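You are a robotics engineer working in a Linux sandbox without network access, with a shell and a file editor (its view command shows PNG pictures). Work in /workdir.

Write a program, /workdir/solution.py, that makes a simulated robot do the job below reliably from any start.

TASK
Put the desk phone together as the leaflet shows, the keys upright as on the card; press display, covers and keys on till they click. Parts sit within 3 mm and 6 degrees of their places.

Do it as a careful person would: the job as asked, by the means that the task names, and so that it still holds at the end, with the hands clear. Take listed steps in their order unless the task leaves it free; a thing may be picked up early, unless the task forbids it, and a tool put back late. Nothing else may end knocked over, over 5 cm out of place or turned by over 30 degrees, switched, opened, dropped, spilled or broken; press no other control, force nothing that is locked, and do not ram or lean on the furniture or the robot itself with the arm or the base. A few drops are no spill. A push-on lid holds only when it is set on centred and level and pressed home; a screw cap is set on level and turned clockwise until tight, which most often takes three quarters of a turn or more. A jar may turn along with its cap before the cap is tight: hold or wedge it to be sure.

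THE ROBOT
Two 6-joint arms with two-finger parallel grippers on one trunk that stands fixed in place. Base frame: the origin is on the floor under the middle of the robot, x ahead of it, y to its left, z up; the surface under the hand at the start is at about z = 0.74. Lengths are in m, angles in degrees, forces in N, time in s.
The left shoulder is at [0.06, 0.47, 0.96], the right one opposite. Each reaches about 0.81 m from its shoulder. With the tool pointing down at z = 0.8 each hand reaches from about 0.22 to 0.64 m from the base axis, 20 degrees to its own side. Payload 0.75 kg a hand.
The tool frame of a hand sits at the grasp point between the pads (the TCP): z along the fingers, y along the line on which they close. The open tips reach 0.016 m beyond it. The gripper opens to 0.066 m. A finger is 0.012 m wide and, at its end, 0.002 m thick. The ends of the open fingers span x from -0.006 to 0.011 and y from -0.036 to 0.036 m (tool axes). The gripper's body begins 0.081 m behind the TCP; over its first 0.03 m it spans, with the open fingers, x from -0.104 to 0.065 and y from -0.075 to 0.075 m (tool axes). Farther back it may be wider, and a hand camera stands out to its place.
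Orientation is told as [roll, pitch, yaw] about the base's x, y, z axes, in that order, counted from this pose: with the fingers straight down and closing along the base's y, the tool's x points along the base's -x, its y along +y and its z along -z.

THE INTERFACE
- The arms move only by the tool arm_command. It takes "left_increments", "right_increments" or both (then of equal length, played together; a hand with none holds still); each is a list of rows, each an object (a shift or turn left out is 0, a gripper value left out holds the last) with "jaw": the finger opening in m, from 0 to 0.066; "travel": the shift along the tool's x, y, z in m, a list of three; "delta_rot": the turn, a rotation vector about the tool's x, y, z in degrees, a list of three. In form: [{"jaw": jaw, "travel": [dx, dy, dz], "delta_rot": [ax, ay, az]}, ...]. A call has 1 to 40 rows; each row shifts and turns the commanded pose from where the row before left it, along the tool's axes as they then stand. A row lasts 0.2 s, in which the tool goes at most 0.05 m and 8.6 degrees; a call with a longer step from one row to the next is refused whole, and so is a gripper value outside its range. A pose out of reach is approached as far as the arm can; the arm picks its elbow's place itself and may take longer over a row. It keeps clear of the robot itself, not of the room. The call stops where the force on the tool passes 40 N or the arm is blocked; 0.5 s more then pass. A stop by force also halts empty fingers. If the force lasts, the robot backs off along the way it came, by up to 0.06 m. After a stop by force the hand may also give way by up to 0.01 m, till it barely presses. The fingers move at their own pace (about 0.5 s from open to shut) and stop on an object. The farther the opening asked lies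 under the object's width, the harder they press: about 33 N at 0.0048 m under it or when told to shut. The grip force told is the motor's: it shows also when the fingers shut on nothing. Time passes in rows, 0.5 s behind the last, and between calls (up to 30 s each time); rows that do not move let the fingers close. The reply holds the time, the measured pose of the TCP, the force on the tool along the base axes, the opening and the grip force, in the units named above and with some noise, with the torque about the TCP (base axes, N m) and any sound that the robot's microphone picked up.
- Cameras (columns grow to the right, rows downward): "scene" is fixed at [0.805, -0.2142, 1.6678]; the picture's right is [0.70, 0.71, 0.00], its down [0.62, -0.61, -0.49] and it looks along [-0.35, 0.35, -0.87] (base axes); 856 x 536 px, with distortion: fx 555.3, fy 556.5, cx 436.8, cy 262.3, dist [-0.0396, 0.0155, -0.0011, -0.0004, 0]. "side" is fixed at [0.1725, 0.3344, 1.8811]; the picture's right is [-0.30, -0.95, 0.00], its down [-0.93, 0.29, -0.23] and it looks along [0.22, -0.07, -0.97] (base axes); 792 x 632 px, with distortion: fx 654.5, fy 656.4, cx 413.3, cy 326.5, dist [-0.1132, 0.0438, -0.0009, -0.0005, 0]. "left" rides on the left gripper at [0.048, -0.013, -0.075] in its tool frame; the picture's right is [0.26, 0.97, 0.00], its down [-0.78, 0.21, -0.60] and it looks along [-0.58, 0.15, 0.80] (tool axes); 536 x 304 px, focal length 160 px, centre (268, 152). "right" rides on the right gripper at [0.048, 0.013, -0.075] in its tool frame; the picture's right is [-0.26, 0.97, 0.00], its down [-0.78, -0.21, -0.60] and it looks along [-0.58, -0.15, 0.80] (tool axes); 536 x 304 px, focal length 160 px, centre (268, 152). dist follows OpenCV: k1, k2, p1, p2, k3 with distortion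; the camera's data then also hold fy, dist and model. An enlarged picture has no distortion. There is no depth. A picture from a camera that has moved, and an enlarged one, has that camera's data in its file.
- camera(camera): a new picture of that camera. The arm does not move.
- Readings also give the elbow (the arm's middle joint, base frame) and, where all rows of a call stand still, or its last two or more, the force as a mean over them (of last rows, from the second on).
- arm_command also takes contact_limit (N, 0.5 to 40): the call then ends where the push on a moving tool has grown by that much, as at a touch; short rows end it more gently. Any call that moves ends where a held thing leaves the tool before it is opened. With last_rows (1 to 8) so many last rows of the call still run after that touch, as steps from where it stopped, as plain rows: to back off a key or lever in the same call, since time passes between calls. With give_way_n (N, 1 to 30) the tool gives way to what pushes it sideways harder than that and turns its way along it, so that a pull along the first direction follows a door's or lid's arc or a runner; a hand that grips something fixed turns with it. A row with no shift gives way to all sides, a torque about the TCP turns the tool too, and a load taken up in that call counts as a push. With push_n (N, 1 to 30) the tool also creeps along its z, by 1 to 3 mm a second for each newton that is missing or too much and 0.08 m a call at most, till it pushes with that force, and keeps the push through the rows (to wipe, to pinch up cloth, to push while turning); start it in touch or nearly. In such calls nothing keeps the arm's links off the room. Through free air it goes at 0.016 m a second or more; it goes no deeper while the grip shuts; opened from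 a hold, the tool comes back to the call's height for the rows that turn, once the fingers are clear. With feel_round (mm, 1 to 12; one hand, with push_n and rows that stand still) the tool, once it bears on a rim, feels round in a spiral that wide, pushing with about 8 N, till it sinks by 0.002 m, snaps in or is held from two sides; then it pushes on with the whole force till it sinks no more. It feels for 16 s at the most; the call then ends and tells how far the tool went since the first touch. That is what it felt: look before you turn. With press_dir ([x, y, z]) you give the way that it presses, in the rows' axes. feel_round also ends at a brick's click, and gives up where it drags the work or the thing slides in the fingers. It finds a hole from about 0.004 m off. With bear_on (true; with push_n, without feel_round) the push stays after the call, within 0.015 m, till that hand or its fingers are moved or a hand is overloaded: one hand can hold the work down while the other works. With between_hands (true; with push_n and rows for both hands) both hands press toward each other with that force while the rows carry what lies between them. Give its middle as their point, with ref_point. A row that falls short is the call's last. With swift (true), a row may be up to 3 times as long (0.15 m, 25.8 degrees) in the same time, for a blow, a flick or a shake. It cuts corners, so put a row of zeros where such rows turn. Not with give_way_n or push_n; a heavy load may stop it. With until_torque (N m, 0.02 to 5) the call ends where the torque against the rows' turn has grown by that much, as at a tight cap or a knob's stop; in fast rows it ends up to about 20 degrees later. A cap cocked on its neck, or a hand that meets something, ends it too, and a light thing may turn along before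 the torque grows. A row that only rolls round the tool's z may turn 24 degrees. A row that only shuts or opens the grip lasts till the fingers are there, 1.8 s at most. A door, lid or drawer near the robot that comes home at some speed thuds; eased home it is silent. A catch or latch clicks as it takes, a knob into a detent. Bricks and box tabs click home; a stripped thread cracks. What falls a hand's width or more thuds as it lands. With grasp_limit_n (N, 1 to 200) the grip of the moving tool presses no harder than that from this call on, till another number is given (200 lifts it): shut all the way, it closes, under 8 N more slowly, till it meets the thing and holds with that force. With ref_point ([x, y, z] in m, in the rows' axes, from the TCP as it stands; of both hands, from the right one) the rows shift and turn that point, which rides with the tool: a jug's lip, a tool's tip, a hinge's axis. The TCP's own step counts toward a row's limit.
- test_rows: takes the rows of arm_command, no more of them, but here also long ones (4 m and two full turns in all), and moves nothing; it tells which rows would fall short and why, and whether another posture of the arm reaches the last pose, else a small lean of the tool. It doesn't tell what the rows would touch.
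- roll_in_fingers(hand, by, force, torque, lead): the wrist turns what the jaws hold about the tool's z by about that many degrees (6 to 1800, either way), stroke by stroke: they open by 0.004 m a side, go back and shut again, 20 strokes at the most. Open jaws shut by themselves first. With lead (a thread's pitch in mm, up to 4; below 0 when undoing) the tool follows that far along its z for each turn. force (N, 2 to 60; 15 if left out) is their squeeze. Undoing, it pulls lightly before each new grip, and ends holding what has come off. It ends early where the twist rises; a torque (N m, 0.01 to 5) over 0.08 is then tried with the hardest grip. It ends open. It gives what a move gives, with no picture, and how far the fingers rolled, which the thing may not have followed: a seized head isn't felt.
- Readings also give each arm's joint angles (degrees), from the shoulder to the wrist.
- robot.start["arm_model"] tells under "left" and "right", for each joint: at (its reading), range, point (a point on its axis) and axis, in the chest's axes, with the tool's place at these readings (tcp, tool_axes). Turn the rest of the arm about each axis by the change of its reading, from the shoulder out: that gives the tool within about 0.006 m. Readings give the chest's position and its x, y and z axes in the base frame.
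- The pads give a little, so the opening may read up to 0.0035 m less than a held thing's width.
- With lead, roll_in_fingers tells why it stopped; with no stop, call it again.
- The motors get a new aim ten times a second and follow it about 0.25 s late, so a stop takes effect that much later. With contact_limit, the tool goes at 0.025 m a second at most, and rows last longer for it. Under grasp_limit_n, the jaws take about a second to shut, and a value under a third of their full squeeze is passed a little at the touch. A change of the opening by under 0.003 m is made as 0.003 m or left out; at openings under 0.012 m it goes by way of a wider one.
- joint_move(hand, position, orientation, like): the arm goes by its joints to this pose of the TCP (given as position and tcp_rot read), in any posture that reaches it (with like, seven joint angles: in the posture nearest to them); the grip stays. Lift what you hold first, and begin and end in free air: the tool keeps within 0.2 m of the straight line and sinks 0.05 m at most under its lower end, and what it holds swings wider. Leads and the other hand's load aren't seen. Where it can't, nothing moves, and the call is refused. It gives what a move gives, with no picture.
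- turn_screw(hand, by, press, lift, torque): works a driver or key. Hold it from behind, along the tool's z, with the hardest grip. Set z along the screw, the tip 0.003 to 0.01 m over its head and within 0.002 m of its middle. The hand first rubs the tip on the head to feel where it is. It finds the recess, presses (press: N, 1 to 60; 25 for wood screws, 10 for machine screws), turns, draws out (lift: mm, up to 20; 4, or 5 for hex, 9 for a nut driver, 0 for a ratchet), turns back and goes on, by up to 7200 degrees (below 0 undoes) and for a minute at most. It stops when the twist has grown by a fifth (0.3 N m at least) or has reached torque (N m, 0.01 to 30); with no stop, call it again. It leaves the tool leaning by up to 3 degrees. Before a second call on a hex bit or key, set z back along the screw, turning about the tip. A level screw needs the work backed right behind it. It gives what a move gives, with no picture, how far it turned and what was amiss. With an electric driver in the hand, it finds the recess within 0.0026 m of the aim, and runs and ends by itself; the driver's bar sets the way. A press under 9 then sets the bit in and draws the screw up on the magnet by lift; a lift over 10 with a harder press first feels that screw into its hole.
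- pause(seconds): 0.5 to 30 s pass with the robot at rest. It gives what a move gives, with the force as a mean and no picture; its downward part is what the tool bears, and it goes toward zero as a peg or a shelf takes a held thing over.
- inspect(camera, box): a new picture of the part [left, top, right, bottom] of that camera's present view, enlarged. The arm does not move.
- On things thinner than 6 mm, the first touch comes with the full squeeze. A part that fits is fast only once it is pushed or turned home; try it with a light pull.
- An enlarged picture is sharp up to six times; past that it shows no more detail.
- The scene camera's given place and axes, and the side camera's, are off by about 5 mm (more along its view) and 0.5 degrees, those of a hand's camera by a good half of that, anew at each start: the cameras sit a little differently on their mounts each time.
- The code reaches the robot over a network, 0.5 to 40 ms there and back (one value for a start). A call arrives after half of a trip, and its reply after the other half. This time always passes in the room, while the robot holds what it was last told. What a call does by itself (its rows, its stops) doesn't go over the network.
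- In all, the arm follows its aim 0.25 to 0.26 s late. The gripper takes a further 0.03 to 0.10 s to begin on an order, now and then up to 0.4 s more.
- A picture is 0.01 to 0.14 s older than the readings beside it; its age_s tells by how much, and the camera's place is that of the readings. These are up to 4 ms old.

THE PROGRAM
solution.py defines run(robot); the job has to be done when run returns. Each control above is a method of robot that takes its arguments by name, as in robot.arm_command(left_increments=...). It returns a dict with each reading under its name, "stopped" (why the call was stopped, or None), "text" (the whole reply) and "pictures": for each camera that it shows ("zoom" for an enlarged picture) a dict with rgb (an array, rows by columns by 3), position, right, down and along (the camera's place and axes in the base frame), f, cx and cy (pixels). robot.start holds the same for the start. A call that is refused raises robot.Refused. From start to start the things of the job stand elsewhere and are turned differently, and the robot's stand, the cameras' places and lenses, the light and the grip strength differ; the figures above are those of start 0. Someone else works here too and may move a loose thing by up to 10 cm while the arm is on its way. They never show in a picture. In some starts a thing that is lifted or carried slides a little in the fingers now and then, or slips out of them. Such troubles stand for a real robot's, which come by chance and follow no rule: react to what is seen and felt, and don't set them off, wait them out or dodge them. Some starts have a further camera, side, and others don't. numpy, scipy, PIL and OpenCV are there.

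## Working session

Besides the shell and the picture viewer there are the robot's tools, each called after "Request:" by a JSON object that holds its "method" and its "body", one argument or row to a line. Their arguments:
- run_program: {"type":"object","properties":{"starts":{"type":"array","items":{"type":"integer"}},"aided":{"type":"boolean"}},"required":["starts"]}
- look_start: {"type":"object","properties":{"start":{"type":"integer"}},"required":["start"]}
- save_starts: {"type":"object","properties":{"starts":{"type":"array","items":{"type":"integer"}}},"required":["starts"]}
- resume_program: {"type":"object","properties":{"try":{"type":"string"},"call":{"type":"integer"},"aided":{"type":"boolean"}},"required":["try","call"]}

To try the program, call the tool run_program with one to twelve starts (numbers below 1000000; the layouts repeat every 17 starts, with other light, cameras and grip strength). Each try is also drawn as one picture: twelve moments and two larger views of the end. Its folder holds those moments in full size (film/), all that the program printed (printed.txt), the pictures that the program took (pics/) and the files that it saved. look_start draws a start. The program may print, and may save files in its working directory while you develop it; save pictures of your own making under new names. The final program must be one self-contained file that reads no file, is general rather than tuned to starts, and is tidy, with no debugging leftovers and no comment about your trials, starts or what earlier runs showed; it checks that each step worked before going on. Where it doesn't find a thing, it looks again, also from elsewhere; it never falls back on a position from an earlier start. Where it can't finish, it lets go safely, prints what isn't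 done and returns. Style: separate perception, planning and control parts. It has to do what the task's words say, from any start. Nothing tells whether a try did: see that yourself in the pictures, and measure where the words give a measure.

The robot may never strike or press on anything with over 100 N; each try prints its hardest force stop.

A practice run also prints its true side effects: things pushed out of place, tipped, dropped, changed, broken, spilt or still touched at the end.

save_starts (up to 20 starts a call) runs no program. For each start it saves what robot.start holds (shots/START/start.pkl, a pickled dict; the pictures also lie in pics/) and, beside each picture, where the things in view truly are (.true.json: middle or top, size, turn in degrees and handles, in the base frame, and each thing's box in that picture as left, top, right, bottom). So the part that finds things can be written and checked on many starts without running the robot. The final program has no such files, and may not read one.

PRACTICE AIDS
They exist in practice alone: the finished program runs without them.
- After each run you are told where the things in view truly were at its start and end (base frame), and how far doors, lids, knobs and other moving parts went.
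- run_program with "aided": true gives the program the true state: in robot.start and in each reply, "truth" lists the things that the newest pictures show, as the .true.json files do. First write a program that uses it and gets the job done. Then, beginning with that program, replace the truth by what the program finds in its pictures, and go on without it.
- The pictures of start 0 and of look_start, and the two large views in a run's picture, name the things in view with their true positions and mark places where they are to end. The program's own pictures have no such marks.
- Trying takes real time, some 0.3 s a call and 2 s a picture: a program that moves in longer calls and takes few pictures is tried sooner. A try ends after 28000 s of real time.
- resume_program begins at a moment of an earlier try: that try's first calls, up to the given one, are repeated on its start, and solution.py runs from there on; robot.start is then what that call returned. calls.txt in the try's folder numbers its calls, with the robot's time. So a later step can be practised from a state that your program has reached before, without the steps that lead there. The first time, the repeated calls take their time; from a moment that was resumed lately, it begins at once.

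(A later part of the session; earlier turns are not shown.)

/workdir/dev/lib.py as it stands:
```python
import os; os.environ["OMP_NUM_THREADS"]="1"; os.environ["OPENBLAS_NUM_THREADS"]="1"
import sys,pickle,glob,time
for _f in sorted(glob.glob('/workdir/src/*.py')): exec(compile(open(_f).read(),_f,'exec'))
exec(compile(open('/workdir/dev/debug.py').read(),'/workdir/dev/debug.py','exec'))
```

View /workdir/view/t.jpg

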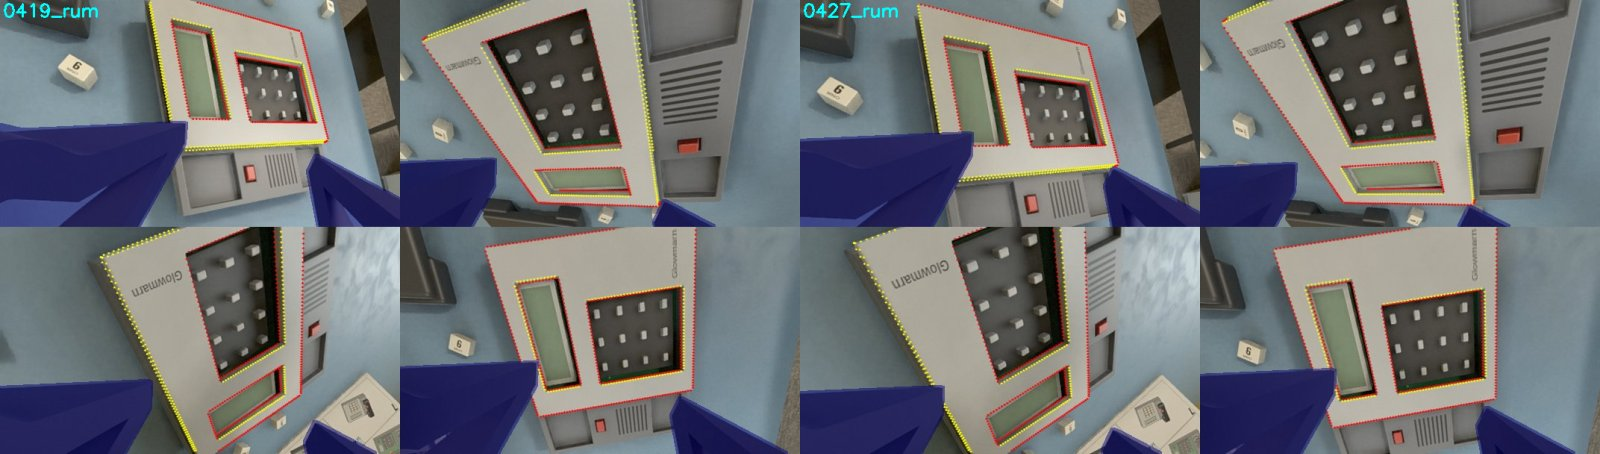

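```bash
cd /workdir; ls; wc -l src/*.py; cat solution.py; cat dev/sol_dev.py; cat dev/res.sh
```

```text
dev
pics
runs
shots
solution.py
src
start0
view
   162 src/a_geometry.py
   195 src/b_shapes.py
   185 src/c_parts.py
   294 src/d_fit.py
   153 src/e_hand.py
   102 src/f_detect.py
   210 src/g_control.py
   437 src/h_plan.py
   307 src/i_crew.py
   341 src/j_work.py
    90 src/k_run.py
  2476 total
import sys; sys.path.insert(0,'/workdir/dev')
from lib import *
def run(robot):
    job=restore(robot,'/workdir/runs/020_start26/ck/trouble2.ck'); crew,scene,planner,fitter=job.crew,job.scene,job.planner,job.fitter
    try:
        scene.things['keypad cover'].fell=True; [x for x in [1]]; job.install(job.scene.things['keypad cover'])
    except Trouble as t: print('Giving up',t)
    job.finish(); summary(job)
import sys; sys.path.insert(0,'/workdir/dev')
from lib import *
#!/bin/bash
# usage: res.sh ckpath ["extra python"]
cat > /workdir/solution.py <<F
import sys; sys.path.insert(0,'/workdir/dev')
from lib import *
def run(robot):
    job=restore(robot,'/workdir/runs/$1.ck'); crew,scene,planner,fitter=job.crew,job.scene,job.planner,job.fitter
    try:
        ${2:-job.assemble()}
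    except Trouble as t: print('Giving up',t)
    job.finish(); summary(job)
F
```

```bash
cd /workdir; cat src/k_run.py; cat dev/debug.py
```

```text
class Job:
    """Goes through the leaflet's steps, and looks the table over whenever one goes wrong."""

    TRIES = 8  # for each part

    def __init__(self, robot):
        self.crew = Crew(robot)
        self.scene, self.planner = self.crew.scene, self.crew.planner
        self.surveyor, self.fitter = Surveyor(self.crew), Fitter(self.crew)

    def prepare(self):
        self.crew.start()
        self.surveyor.calibrate()
        self.surveyor.find(self.scene.things.values())
        checkpoint("survey", self.crew)  #D

    def look_for(self, thing):
        if thing.fell:
            self.surveyor.recover(thing)
        self.surveyor.find([thing])
        if thing.lost and thing.frame is not None and not thing.fitted:
            self.surveyor.recover(thing)
        if thing.lost:
            raise Trouble(f"the {thing.name} is not to be found")

    def install(self, thing):
        """Takes a part to its seat, by way of another spot if it has to be gripped anew."""
        self.look_for(self.scene.tub)
        if self.crew.load:
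            self.fitter.put_away()
        shift = self.planner.tub_shift()
        if shift:
            self.fitter.slide_tub(shift)
            self.look_for(self.scene.tub)
        for _ in range(7):
            self.look_for(thing)
            plan = self.planner.plan(thing)
            if plan.side is None:
                raise Trouble(f"there is no way to take the {thing.name}")
            note("PLAN", thing.name, plan.side, "home" if plan.home else plan.end[:2, 3], "cost %.1f" % plan.cost, describe(plan))  #D
            if self.fitter.pick(thing, plan):
                if plan.home:
                    return self.fitter.insert(thing, inverse(self.scene.base(thing).frame) @ plan.end)
                self.fitter.set_down(plan.end)
        raise Trouble(f"the {thing.name} did not get to its place")

    def assemble(self):
        """Fits all parts in order; only a key that gives trouble waits for the other keys."""
        todo = [self.scene.things[name] for name in ORDER if not self.scene.things[name].fitted]
        failures = dict.fromkeys(todo, 0)
        while todo:
            thing = todo.pop(0)
            try:
                self.install(thing)
                checkpoint(thing.name, self.crew)  #D
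            except Trouble as trouble:
                note("TROUBLE", trouble)  #D
                checkpoint("trouble%d" % sum(failures.values()), self.crew)  #D
                print(f"Setback with the {thing.name}: {trouble}")
                failures[thing] += 1
                is_key = thing.kind.name == "key"
                if failures[thing] < self.TRIES:
                    todo.insert(-1 if is_key and failures[thing] > 1 else 0, thing)
                elif not is_key:
                    raise

    def finish(self):
        """Leaves the hands empty and clear of the table."""
        for step in (self.fitter.put_away, self.fitter.put_away):
            if self.crew.load:
                with contextlib.suppress(Trouble):
                    step()
        with contextlib.suppress(Trouble):
            self.crew.park()
        left = [name for name in ORDER if not self.scene.things[name].fitted]
        print("Not fitted: " + ", ".join(left) if left else "The phone is put together.")


def run(robot):
    robot = Rec(robot)  #D
    job = Job(robot)
    try:
        job.prepare()
        job.assemble()
    except Trouble as trouble:
        print("Giving up:", trouble)
    job.finish()
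    summary(job)  #D
import os,sys,pickle,glob,time
cv2.setNumThreads(1)
np.set_printoptions(precision=1,suppress=True,linewidth=220)
NM={'tub':'phone tub','board':'circuit board','keypad cover':'keypad cover','cradle cover':'cradle cover','handset':'spare handset','display':'phone display','speaker':'phone speaker','plunger':'hook plunger'}
NM.update({'key '+a:b+' keycap' for a,b in zip('123456789*0#','one two three four five six seven eight nine star zero pound'.split())})
SH={NM[k]:v.shape for k,v in KINDS.items() if k!='key'}
def truthT(t): return flat_pose(t['centre'][0]*1000,t['centre'][1]*1000,740,t['yaw']*DEG)
def down(x,y,z,yaw=0): return pose((x,y,z),rot_z(yaw*DEG)@FINGERS_DOWN)
def draw(view,bodies,screens=(),k=1):
    im=(255*(view.rgb[:,:,::-1]/255.)**.7).astype(np.uint8).copy()
    im[view.covered]=im[view.covered]//2+np.uint8([60,0,0])
    if k!=1: im=cv2.resize(im,None,fx=k,fy=k,interpolation=cv2.INTER_CUBIC)
    P,A,W,*_=visible_edges(view,bodies,screens) if bodies else ([],[],[])
    if len(P):
        for (u,v),w in zip((view.pixels(P)+.5)*k-.5,W): cv2.circle(im,(int(u*8),int(v*8)),6,(0,0,255) if w>.6 else (0,255,255),-1,cv2.LINE_AA,3)
    return im
def grid(ims,n,w,h):
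    o=[]
    for im in ims:
        k=min(w/im.shape[1],h/im.shape[0]); im=cv2.resize(im,None,fx=k,fy=k,interpolation=cv2.INTER_AREA); z=np.zeros((h,w,3),np.uint8); z[:im.shape[0],:im.shape[1]]=im[:h,:w]; o.append(z)
    while len(o)%n: o.append(np.zeros_like(o[0]))
    return np.vstack([np.hstack(o[i:i+n]) for i in range(0,len(o),n)])
class Rec:
    now=None
    def __init__(s,robot): s.r=robot; s.start=robot.start; s.Refused=robot.Refused; s.n=0; s.t=0; s.truth={t['name']:t for t in robot.start.get('truth',[])}; Rec.now=s; s.log=open('log.txt','w',buffering=1); s.calls=open('calls.pkl','wb')
    def __getattr__(s,n):
        def f(**k):
            try: out=getattr(s.r,n)(**k)
            except s.Refused as e: note('!! REFUSED',n,str(e)[:300]); raise
            s.n+=1; s.t=out.get('time_s',s.t); pickle.dump((s.n,n,k,{a:b for a,b in out.items() if a not in('pictures','truth')}),s.calls); s.calls.flush()
            s.truth.update({t['name']:t for t in out.get('truth',[])})
            for l in out['text'].split('\n'):
                if any(w in l.lower() for w in('sound','heard','click','thud','stopped','out of reach')): note('  !',l[:170])
            return out
        return f
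def note(*a,quiet=False):
    r=Rec.now; s=' '.join(str(x) for x in a).replace('np.float64','').replace('array','')
    if r: r.log.write(f'{r.n} {s}\n')
    else: print(s)
def st(v): return '[%.1f %.1f %.1f|%.1f %.1f %.1f]'%(*v[:3],*(v[3:]/DEG))
def off(T,goal): return st(step_from(inverse(goal)@T,np.zeros(3)))
def step_text(m,p): return st(step_from(m,p))
def describe(plan):
    z=plan.grasp.tool[:3,:3]; return 'w%g lean %.0f at %s yaw %.0f'%(plan.grasp.width,np.arcsin(z[2,0])/DEG,plan.start[:2,3].round(),yaw_of((plan.start@plan.grasp.tool)[:3,:3]@FINGERS_DOWN)/DEG)
def truly(thing):
    tr=Rec.now.truth; a,b=tr.get(NM[thing.name]),tr.get('phone tub')
    if not a or not b: return ''
    p=carry(inverse(truthT(b)),np.array(a['centre'])*1000)
    return 'TRUE %s yaw %.0f tilt %s z %s'%(p[:2],wrap((a['yaw']-b['yaw'])*DEG)/DEG,a.get('tilt'),np.array(a['foot_top_z'])*1000-740)
def shown(what,view,bodies,*more,screens=()):
    more=list(more)
    if more and isinstance(more[-1],Kind):
        kind=more.pop(); T=more.pop(); tr=[t for n,t in Rec.now.truth.items() if n==NM.get(kind.name) or (kind.name=='key' and 'keycap' in n)]
        t=min(tr,key=lambda t:norm((truthT(t)-T)[:2,3]),default=None); more.append(T[:3,3].round())
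        if t and norm((truthT(t)-T)[:2,3])<25: more+=[t['name'],'d',(T-truthT(t))[:3,3],'yaw %.0f'%(wrap(yaw_of(T)-t['yaw']*DEG)/DEG)]
    note(what,*more); os.makedirs('dbg',exist_ok=True); n=Rec.now.n; name='dbg/%04d_%s'%(n,what.split()[0])
    cv2.imwrite(name+'.jpg',draw(view,bodies,screens),[1,85])
    shapes={id(k.shape):n for n,k in {**KINDS,**PARTS}.items()}
    pickle.dump(dict(png=cv2.imencode('.jpg',view.rgb,[1,97])[1],f=view.f,centre=view.centre,camera=view.camera,tool=view.tool,covered=np.packbits(view.covered),bodies=[(shapes[id(s)],f) for s,f in bodies],screens=[(shapes[id(s)],f) for s,f in screens]),open(name+'.pkl','wb'))
def load_shown(path):
    d=pickle.load(open(path,'rb')); rgb=cv2.imdecode(d['png'],1); v=View(dict(rgb=rgb,f=d['f'],cx=d['centre'][0]+.5,cy=d['centre'][1]+.5),d['camera']); v.tool=d['tool']
    v.covered=np.unpackbits(d['covered'])[:v.covered.size].reshape(v.covered.shape)>0
    K={**KINDS,**PARTS}; v.names=[n for n,f in d['bodies']]
    return v,[(K[n].shape,f) for n,f in d['bodies']],[(K[n].shape,f) for n,f in d['screens']]
def keep_face(ink,label,score):
    if Rec.now: os.makedirs('faces',exist_ok=True); cv2.imwrite('faces/%s_%04d_%03d.png'%(label.replace('*','s').replace('#','p'),Rec.now.n,score*1000),(ink*255).astype(np.uint8))
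def checkpoint(name,crew):
    r=Rec.now; sc=crew.scene
    arms={s:{k:(v if k!='hand' else (v.mount,v.errors)) for k,v in a.__dict__.items() if k!='link'} for s,a in crew.arms.items()}
    os.makedirs('ck',exist_ok=True)
    if not os.path.exists('ck/map.pk'): pickle.dump(sc.map.__dict__,open('ck/map.pk','wb'))
    pickle.dump(dict(arms=arms,truth=r.truth,n=r.n,working=crew.working,things=[(t.name,t.frame,t.lost,t.fitted) for t in sc.things.values()],fell=[t.name for t in sc.things.values() if t.fell],far=sc.far_edge,
        readings={k:v for k,v in crew.link.readings.items() if k not in('pictures',)}),open('ck/'+name.replace(' ','_').replace('*','s').replace('#','p')+'.ck','wb')); note('== checkpoint',name,'t=%.0f'%r.t)
def restore(robot,path):
    d=pickle.load(open(path,'rb')); r=Rec(robot) if robot else None
    if r: r.truth=d['truth']; r.n=d['n']
    else: r=type('R',(),{})()
    r.start={**d['readings'],'pictures':{s:a['lens'] for s,a in d['arms'].items()}}; job=Job(r); crew=job.crew
    for s,a in d['arms'].items():
        arm=crew.arms[s]; arm.hand.mount,arm.hand.errors=a.pop('hand'); arm.__dict__.update(a)
    crew.working=d['working']; sc=crew.scene; sc.far_edge=d['far']
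    sc.map=TableMap.__new__(TableMap); sc.map.__dict__.update(pickle.load(open(os.path.dirname(path)+'/map.pk','rb')))
    for n,f,lost,fit in d['things']: t=sc.things[n]; t.frame,t.lost,t.fitted,t.fell=f,lost,fit,n in d.get("fell",())
    return job

def summary(job):
    r=Rec.now; L=open('log.txt').read()
    print('calls',r.n,'t=%.0f'%r.t,'feel',L.count('  feel'),'fingertips',L.count('  fingertips'),'relays',L.count('set down'),'cpu %.0f'%time.process_time())
def wrap(angle): return (angle + np.pi) % (2 * np.pi) - np.pi
def tru_of(name):
    return Rec.now.truth.get(NM[name]) if Rec.now else None
def rummaged(what,thing,views,best,others,place,radius,*more):
    if not Rec.now: return
    shape=KINDS[thing.kind.name].shape; t=tru_of(thing.name); n=Rec.now.n
    txt='none' if best is None else '%.2f ev %.0f at %s up %s'%(best.support,best.evidence,carry(best.frame,shape.middle),np.round(best.frame[2,:3]*10))
    note('RUM',what,thing.name,place[:2].round(),radius,len(views),'views:',txt,*more,'| TRUE',t and (np.array(t['centre'])*1000,t.get('tilt'),np.array(t['foot_top_z'])*1000-740))
    os.makedirs('dbg',exist_ok=True); name='dbg/%04d_rum'%n
    cv2.imwrite(name+'.jpg',grid([draw(v,[(shape,f)] if best else [],others) for v,f in zip(views,best.frames if best else views)],2,536,304),[1,85])
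    shapes={id(k.shape):n for n,k in {**KINDS,**PARTS}.items()}
    pickle.dump(dict(views=[dict(png=cv2.imencode('.jpg',v.rgb,[1,97])[1],f=v.f,centre=v.centre,camera=v.camera,tool=v.tool,covered=np.packbits(v.covered)) for v in views],name=thing.name,frame=thing.frame,place=place,radius=radius,best=best and best.frame,truth=t,others=[(shapes[id(s)],f) for s,f in others]),open(name+'.rum','wb'))
def load_rum(path):
    d=pickle.load(open(path,'rb')); V=[]
    for e in d['views']:
        v=View(dict(rgb=cv2.imdecode(e['png'],1),f=e['f'],cx=e['centre'][0]+.5,cy=e['centre'][1]+.5),e['camera']); v.tool=e['tool']; v.covered=np.unpackbits(e['covered'])[:v.covered.size].reshape(v.covered.shape)>0; V.append(v)
    K={**KINDS,**PARTS}; d['views']=V; d['others']=[(K[n].shape,f) for n,f in d['others']]; return d
def butterfingers(job,chance,seed,once=True):
    """dev only: opens the fingers at a random row of a carrying move"""
    rng=np.random.default_rng(seed); crew=job.crew; link=crew.link; call=link.call; st={'load':None,'left':None}; done=set()
    def f(name,**k):
        load=crew.load
        if name=='arm_command' and load and 'feel_round' not in k:
            if st['load'] is not load:
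                st['load']=load; c=chance(load.thing.name) if callable(chance) else chance
                st['left']=None
                if rng.random()<c and load.thing.name not in done: st['left']=(rng.integers(1,4),rng.random())
            if st['left']:
                key=[a for a in k if a.endswith('_increments')][0]; rows=k[key]; left,share=st['left']; st['n']=st.get('n',0)
                st['left']=(left-(len(rows)>3 or st.get('lifted') is load),share); st['lifted']=load
                if st['left'][0]<=0:
                    i=int(share**.6*len(rows)); st['left']=None; done.add(load.thing.name)
                    rows=[dict(r) for r in rows[:i+2]]; rows[i]['jaw']=min(load.grasp.width+8,66)/1000
                    call(name,**{key:rows}); out=call(name,**{key:[{'travel':[0,0,0],'jaw':max(load.grasp.width-6,0)/1000}]})
                    note('DROPPED',load.thing.name,'row',i,'at',carry(crew.load_pose(),load.thing.kind.shape.middle))
                    return {**out,'stopped':'dropped'}
        return call(name,**k)
    link.call=f
```

```bash
cd /workdir; cat src/j_work.py | head -330
```

```text
class Handler:
    """Takes parts up and sets them down, guided by the working hand's camera."""

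    SQUEEZE = 6.0

    def __init__(self, crew):
        self.crew, self.scene, self.planner = crew, crew.scene, crew.planner

    def see_lying(self, thing, frame, doubt):
        """Where a part truly lies that is expected at a pose."""
        kind = thing.kind
        view = self.crew.arm.look(carry(frame, kind.shape.corners), 3 * doubt + 2)
        turn = min(doubt, 100 / kind.size)
        prior = spread((doubt, doubt, 1.3), (0.4, 0.4, turn) if kind.shape.lies_flat(frame) else turn)
        pivot, others = carry(frame, kind.shape.middle), self.scene.bodies(thing)
        fit = locate([view], [(kind.shape, frame)], pivot, prior, others)
        shown("lying " + thing.name, view, [(kind.shape, fit.motion @ frame)], round(fit.support, 2), off(fit.motion @ frame, frame))  #D
        frame = fit.motion @ frame
        thing.lost = fit.support < Surveyor.ENOUGH - 0.05
        check = not thing.lost and doubt > 2 and not turns_to_go(frame)
        if check and kind.name == "key":
            name, upright = read_key(view, frame)
            thing.lost = name != thing.name if name else fit.support < Surveyor.ENOUGH + 0.05
            frame = upright if name and kind.turns == 1 else frame
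        elif check and kind.turns == 1:
            reverse = frame @ pose(turn=rot_z(np.pi))
            rival = refine([view], [(kind.shape, reverse)], pivot, prior, others)
            note("    reverse", round(rival.support, 2))  #D
            frame = rival.motion @ reverse if rival.support > fit.support + 0.015 else frame
        if thing.lost:
            raise Trouble(f"the {thing.name} is not where it was")
        return frame

    def see_held(self, view, doubt):
        """Finds how the load sits in the fingers, in which it may have slid. Tells if it did."""
        self.crew.check_grip()
        load, tool = self.crew.load, view.tool
        shape = load.thing.kind.shape
        prior = spread((doubt, 0.5, doubt), (0.8, 2 * doubt, 0.8), tool)
        fit = locate([view], [(shape, tool @ load.held)], carry(tool, Fingers.TIP), prior)
        held = inverse(tool) @ fit.motion @ tool @ load.held
        shown("held " + load.thing.name, view, [(shape, tool @ held)], round(fit.support, 2), off(held, load.held))  #D
        if fit.support >= Surveyor.ENOUGH:
            load.held = held
        return fit.support >= Surveyor.ENOUGH

    def look_at_load(self, doubt):
        corners = carry(self.crew.load_pose(), self.crew.load.thing.kind.shape.corners)
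        return any(self.see_held(self.crew.arm.look(corners, 6 + 2 * wide), wide) for wide in (doubt, 7))

    def take(self, thing, plan):
        """Grips a part. Returns no load if it lies so differently that a new plan is due."""
        arm, grasp = self.crew.use(plan.side), plan.grasp
        over = carry(plan.start, thing.kind.shape.corners)[:, 2].max() - carry(plan.start @ grasp.tool, Fingers.TIP)[2]
        opening = self.planner.opening(thing, grasp, plan.start, 3)
        self.crew.travel(backed_off(plan.start @ grasp.tool, max(over + 28, 42)))
        frame = self.see_lying(thing, plan.start, 4)
        self.scene.enter(thing, thing.kind.shape.settled(frame @ inverse(plan.start) @ thing.frame))
        distance, angle = gap_between(frame, plan.start)
        if distance > 8 or angle > 15 * DEG:
            return None
        arm.move(backed_off(frame @ grasp.tool, over + 8), 15, opening)
        target = self.see_lying(thing, frame, 1.5) @ grasp.tool
        self.close_in(target)
        error = step_from(inverse(arm.tool()) @ target, Fingers.TIP)
        gap = arm.grip(grasp.width - self.SQUEEZE)
        note("grip", thing.name, "open", opening, error[:3], error[3:] / DEG, "gap %.1f" % gap)  #D
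        if not grasp.width - 4 < gap < grasp.span + 2:
            self.let_go(opening)
            raise Trouble(f"the {thing.name} was not gripped")
        return Load(thing, grasp, motion_from(error * (1, 0, 1, 0, 1, 0), Fingers.TIP) @ inverse(grasp.tool))

    def close_in(self, target):
        """Brings the open fingers down to a pose. If they sink past it, they come again."""
        arm, height = self.crew.arm, 3.5
        for last in (False, False, True):
            arm.move(backed_off(target, height), 8)
            arm.line_up(target, Fingers.TIP, 30, 0.9, 3)
            left = arm.lower(target, Fingers.TIP)
            if left > 1:
                left = arm.lower(target, Fingers.TIP)
            if left > -1.5 or last:
                return
            note("    again %.1f" % left)  #D
            height -= left
            arm.move(backed_off(target, height + 7), 8)

    def pick(self, thing, plan):
        self.crew.load = self.take(thing, plan)
        if self.crew.load:
            self.move_load(raised(self.crew.load_pose(), 22), 12)
        return self.crew.load

    def let_go(self, opening):
        arm = self.crew.arm
        arm.relax()
        arm.grip(opening)
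        self.crew.load = None
        arm.move(raised(arm.tool(), 35), 15)

    def carry_to(self, frame):
        self.crew.travel(frame @ inverse(self.crew.load.held))

    def move_load(self, frame, stride):
        self.crew.arm.move(frame @ inverse(self.crew.load.held), stride)
        self.crew.check_grip()

    def set_down(self, frame):
        """Leaves the load on the table. One that is not seen in the fingers is looked for anew."""
        arm, load = self.crew.arm, self.crew.load
        self.carry_to(raised(frame, 20))
        seen = not load.grasp.askew and self.look_at_load(3)
        self.move_load(raised(frame, 3), 10)
        left = arm.lower(raised(frame, -2) @ inverse(load.held), load.held[:3, 3])
        note("set down", "left %.1f" % left, off(self.crew.load_pose(), frame))  #D
        if seen and left > 7:
            self.scene.map.block(load.thing.kind.shape, frame)
            self.move_load(raised(frame, 40), 10)
            raise Trouble(f"something lies where the {load.thing.name} was to be set down")
        load.thing.frame = load.thing.kind.shape.resting(self.crew.load_pose())
        if not seen or turns_to_go(frame):
            load.thing.fall(load.thing.frame)
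        self.let_go(self.planner.opening(load.thing, load.grasp, load.thing.frame, 3))

    def put_away(self):
        """Frees the hand by leaving its load on a clear spot."""
        load = self.crew.load
        frame = self.planner.resting_place(self.crew.working, load.thing, load.present_grasp())
        self.set_down(load.thing.frame if frame is None else frame)

    def slide_tub(self, plan):
        note("PLAN tub", plan.side, off(plan.end, plan.start), describe(plan))  #D
        tub = self.scene.tub
        load = self.take(tub, plan)
        if load:
            arm = self.crew.arm
            arm.move(plan.end @ inverse(levelled(tub.frame)) @ arm.tool(), 6)
            self.scene.enter(tub, plan.end)
            self.let_go(self.planner.opening(tub, plan.grasp, plan.end, 3))
            tub.lost = True


class Fitter(Handler):
    """Brings parts to their seats in the phone and presses them home."""

    PLAY = spread((0.7, 0.7, 0.1), (0.05, 0.05, 0.4))  # of the board in the tub
    HARDEST_PUSH = 31.0

    # ---- seeing ----

    def see_phone(self, view, thing, home, doubt, screens=()):
        """Finds the phone near where it was thought to be. Returns a part's seat as it shows."""
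        scene, view = self.scene, self.crew.past_load(view)
        pivot, phone = (scene.base(thing).frame @ home)[:3, 3], scene.phone()
        fit = locate([view], [part.body for part in phone], pivot, spread((doubt, doubt, 1.2), (0.4, 0.4, doubt / 3)), screens)
        shown("phone", view, [(p.kind.shape, fit.motion @ p.frame) for p in phone], round(fit.support, 2), int(fit.samples), step_text(fit.motion, pivot), screens=screens)  #D
        if fit.support < 0.45:
            scene.tub.lost = True
            raise Trouble("the phone is not where it was")
        seen = {}
        for carrier in {scene.carrier(part) for part in phone}:
            mine, others = ([(part.kind.shape, fit.motion @ part.frame) for part in phone
                             if (scene.carrier(part) is carrier) == own] for own in (True, False))
            own = refine([view], mine, pivot, self.PLAY, [*others, *screens], reaches=(5, 3))
            note("    group", carrier.name, round(own.support, 2), int(own.samples), step_text(own.motion, pivot))  #D
            seen[carrier] = own.motion @ fit.motion @ carrier.frame
        scene.enter(scene.tub, levelled(seen[scene.tub]))
        for part in phone[1:]:  #D
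            if not part.kind.clicks and part is not scene.board:  #D
                own = refine([view], [(part.kind.shape, seen[scene.tub] @ inverse(scene.tub.frame) @ part.frame)], pivot, self.PLAY, [(p.kind.shape, seen[scene.tub] @ inverse(scene.tub.frame) @ p.frame) for p in phone if p is not part] + list(screens), reaches=(5, 3))  #D
                note("    loose", part.name, round(own.support, 2), int(own.samples))  #D
        if scene.board in seen:
            seat = pose(scene.board.kind.seat)
            play = step_from(inverse(seen[scene.tub] @ seat) @ seen[scene.board], np.zeros(3))
            most = np.array([1.2, 1.2, 0, 0, 0, 0.8 * DEG])
            scene.enter(scene.board, scene.tub.frame @ seat @ motion_from(np.clip(play, -most, most), np.zeros(3)))
            note("    play", st(play))  #D
        return seen[scene.base(thing)] @ home

    def see_from_afar(self, home):
        """Finds the seat from where the load is clear of the phone, wherever that may have been put."""
        crew, thing = self.crew, self.crew.load.thing
        seat = self.scene.base(thing).frame @ home
        if thing.kind.broad:
            crew.travel(self.planner.outlook(crew.working, crew.arm.blank_view(), thing, crew.load.held, seat))
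        else:
            self.carry_to(raised(seat, TABLE + 54 - seat[2, 3]))
        if not self.look_at_load(3):
            raise Trouble(f"the {thing.name} does not show in the fingers")
        near = carry(seat, thing.kind.shape.corners)
        view = crew.arm.look(self.scene.tub.corners, 15) if thing.kind.broad else crew.arm.look(near, 65)
        seat = self.see_phone(view, thing, home, 4)
        if not self.planner.can_seat(crew.working, thing, crew.load.present_grasp(), seat):
            raise Trouble(f"the {thing.name} can't be fitted as it is held")
        return seat

    def see_close(self, home):
        """Sees the load and its seat in one picture."""
        crew, thing = self.crew, self.crew.load.thing
        frames = self.scene.base(thing).frame @ home, crew.load_pose()
        view = crew.arm.look(np.vstack([carry(frame, thing.kind.shape.corners) for frame in frames]), 26)
        if not self.see_held(view, 1.2):
            self.look_at_load(3)
        return self.see_phone(view, thing, home, 1.5)

    def height_over(self, seat):
        """How far the load is above its seat, by its middle or, less strictly, by its highest corner."""
        kind = self.crew.load.thing.kind
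        heights = (carry(self.crew.load_pose(), kind.shape.corners) - carry(seat, kind.shape.corners))[:, 2]
        return max(heights.mean(), heights.max() - 0.025 * kind.size)

    def is_seated(self, thing, home, clicked):
        """Looks at a part that has been let go. If it is not in its seat, notes where it is."""
        arm, shape = self.crew.arm, thing.kind.shape
        arm.move(raised(arm.tool(), 25 + 0.5 * thing.kind.size), jaw=Arm.OPEN, rest=1)
        view = arm.look(thing.corners, 35)
        seat = self.see_phone(view, thing, home, 3, [thing.body])
        others = [other.body for other in self.scene.phone() if other is not thing]
        for doubt in (1.5, 6):
            fit = locate([view], [(shape, seat)], carry(seat, shape.middle), spread(doubt, doubt), others)
            shown("SEAT " + thing.name, view, [(shape, fit.motion @ seat)], round(fit.support, 2), off(fit.motion @ seat, seat), truly(thing), screens=others)  #D
            if fit.support >= Surveyor.ENOUGH:
                break
        astray = inverse(seat) @ fit.motion @ seat
        miss = step_from(astray, shape.middle)
        seated = clicked or fit.support >= Surveyor.ENOUGH and norm(miss[:2]) < 2.8 and miss[2] < 5.5 and norm(miss[3:]) < 5 * DEG
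        thing.frame = self.scene.base(thing).frame @ home @ (np.eye(4) if seated else astray)
        if not seated and fit.support < Surveyor.ENOUGH:
            thing.fall(seat)
        return seated

    # ---- fitting ----

    def insert(self, thing, home):
        """Puts the load into its seat, which is given in the frame of what it sits on."""
        crew, kind, clicks = self.crew, thing.kind, self.crew.link.clicks

        def clicked():
            return kind.clicks and crew.link.clicks > clicks

        def down():
            self.look_at_load(1.5)
            note("  sunk", off(crew.load_pose(), seat), "height %.1f" % self.height_over(seat), truly(thing))  #D
            return clicked() or self.height_over(seat) < kind.rest + 2

        for attempt in range(5):
            seat = self.corner_in(home, attempt) if thing is self.scene.board else self.sink_in(home)
            if down():
                break
            if self.height_over(seat) < kind.feels:
                note("  feel")  #D
                crew.arm.feel_round(4)
                if down():
                    break
            crew.arm.relax()
            if clicked():
                break
            self.move_load(raised(crew.load_pose(), kind.entry + 10), 8)
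        else:
            raise Trouble(f"the {thing.name} does not go in")
        if kind.clicks and norm(carry(inverse(crew.load.held), Fingers.TIP)[:2] - kind.press_at) < 20:
            self.press(Fingers.TIP, clicked)
        thing.frame = self.scene.base(thing).frame @ home
        self.let_go(self.planner.opening(thing, crew.load.present_grasp(), thing.frame, 1.5))
        if not self.is_seated(thing, home, clicked()):
            raise Trouble(f"the {thing.name} is not in its seat")
        for _ in range(3):
            if kind.clicks and not clicked():
                self.press_with_fingertips(thing, home, clicked)
        if kind.clicks and not clicked():
            raise Trouble(f"the {thing.name} does not click in")
        thing.fitted = True

    def sink_in(self, home):
        """Lines the load up over its seat and lowers it as far as it goes. Returns the seat."""
        arm, load = self.crew.arm, self.crew.load
        kind, seat = load.thing.kind, self.see_from_afar(home)
        if kind.broad:
            self.carry_to(raised(seat, TABLE + 50 - seat[2, 3]))
        self.move_load(raised(seat, kind.entry + 4), 8 if kind.broad else 12)
        note("  near", off(self.crew.load_pose(), seat))  #D
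        seat = self.see_close(home)
        target, point = seat @ inverse(load.held), load.held[:3, 3]
        miss = arm.line_up(raised(target, kind.entry), point, max(0.7 * kind.size, 25), 0.45, 6)
        note("  lined up %.2f" % miss, off(self.crew.load_pose(), seat))  #D
        arm.lower(raised(target, kind.entry - 3), point)
        height, before = (self.crew.load_pose() - seat)[2, 3], np.inf
        while height > 0.5 and before - height > 1.5:
            note("    down", off(self.crew.load_pose(), seat))  #D
            self.move_load(raised(seat, max(height - 5, -2)), 5)
            height, before = (self.crew.load_pose() - seat)[2, 3], height
        return seat

    def corner_in(self, home, attempt):
        """Dips one corner of the load into the bay, slides it home there and lets the rest down."""
        crew, kind, seat = self.crew, self.crew.load.thing.kind, self.see_from_afar(home)
        half, hand = kind.shape.high[:2], crew.arm.hand

        def cornered(sign, back, depth, slant):
            turn = slant * 13 / (2 * half - 10) * sign
            dipped = turned_about(np.r_[sign * half, 0], (-turn[1], turn[0], 0))
            return seat @ shifted(dipped, np.r_[-sign * back, kind.entry - depth])

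        signs = sorted(np.array([(1, 1), (1, -1), (-1, 1), (-1, -1)]),
                       key=lambda sign: -hand.room(cornered(sign, 0, 0, 1) @ inverse(crew.load.held)))
        sign = signs[attempt % 2]
        self.carry_to(cornered(sign, 10, -5, 1))
        for back, depth, slant in ((8, 7, 1), (2, 7, 1), (-3, 7, 1), (-4, 7.5, 0.55), (-4.5, 8, 0),
                                   (-2.5, kind.entry - 4, 0), (-2, kind.entry + 1, 0)):
            self.move_load(cornered(sign, back, depth, slant), 4)
            note("    corner", sign, back, depth, slant, carry(inverse(seat) @ crew.load_pose(), np.r_[sign * half, 0]) - np.r_[sign * half, 0], off(crew.load_pose(), cornered(sign, back, depth, slant)))  #D
        return seat

    def press(self, point, clicked):
        """Bears down ever harder with a point of the tool till the part clicks."""
        arm = self.crew.arm
        for count in range(10):
            if clicked() or (count > 2 and arm.force()[2] > self.HARDEST_PUSH) or not arm.push(4.5, point):
                break
        note("  pushes", count, arm.force(), clicked())  #D

    def press_with_fingertips(self, thing, home, clicked):
        crew, kind = self.crew, thing.kind
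        spot = np.r_[kind.press_at, kind.shape.high[2] + kind.rest]
        planned = carry(thing.frame, spot)
        side, tool = self.planner.pressing(planned, crew.working)
        arm = crew.use(side)
        crew.travel(raised(tool, 35), rest=1)
```

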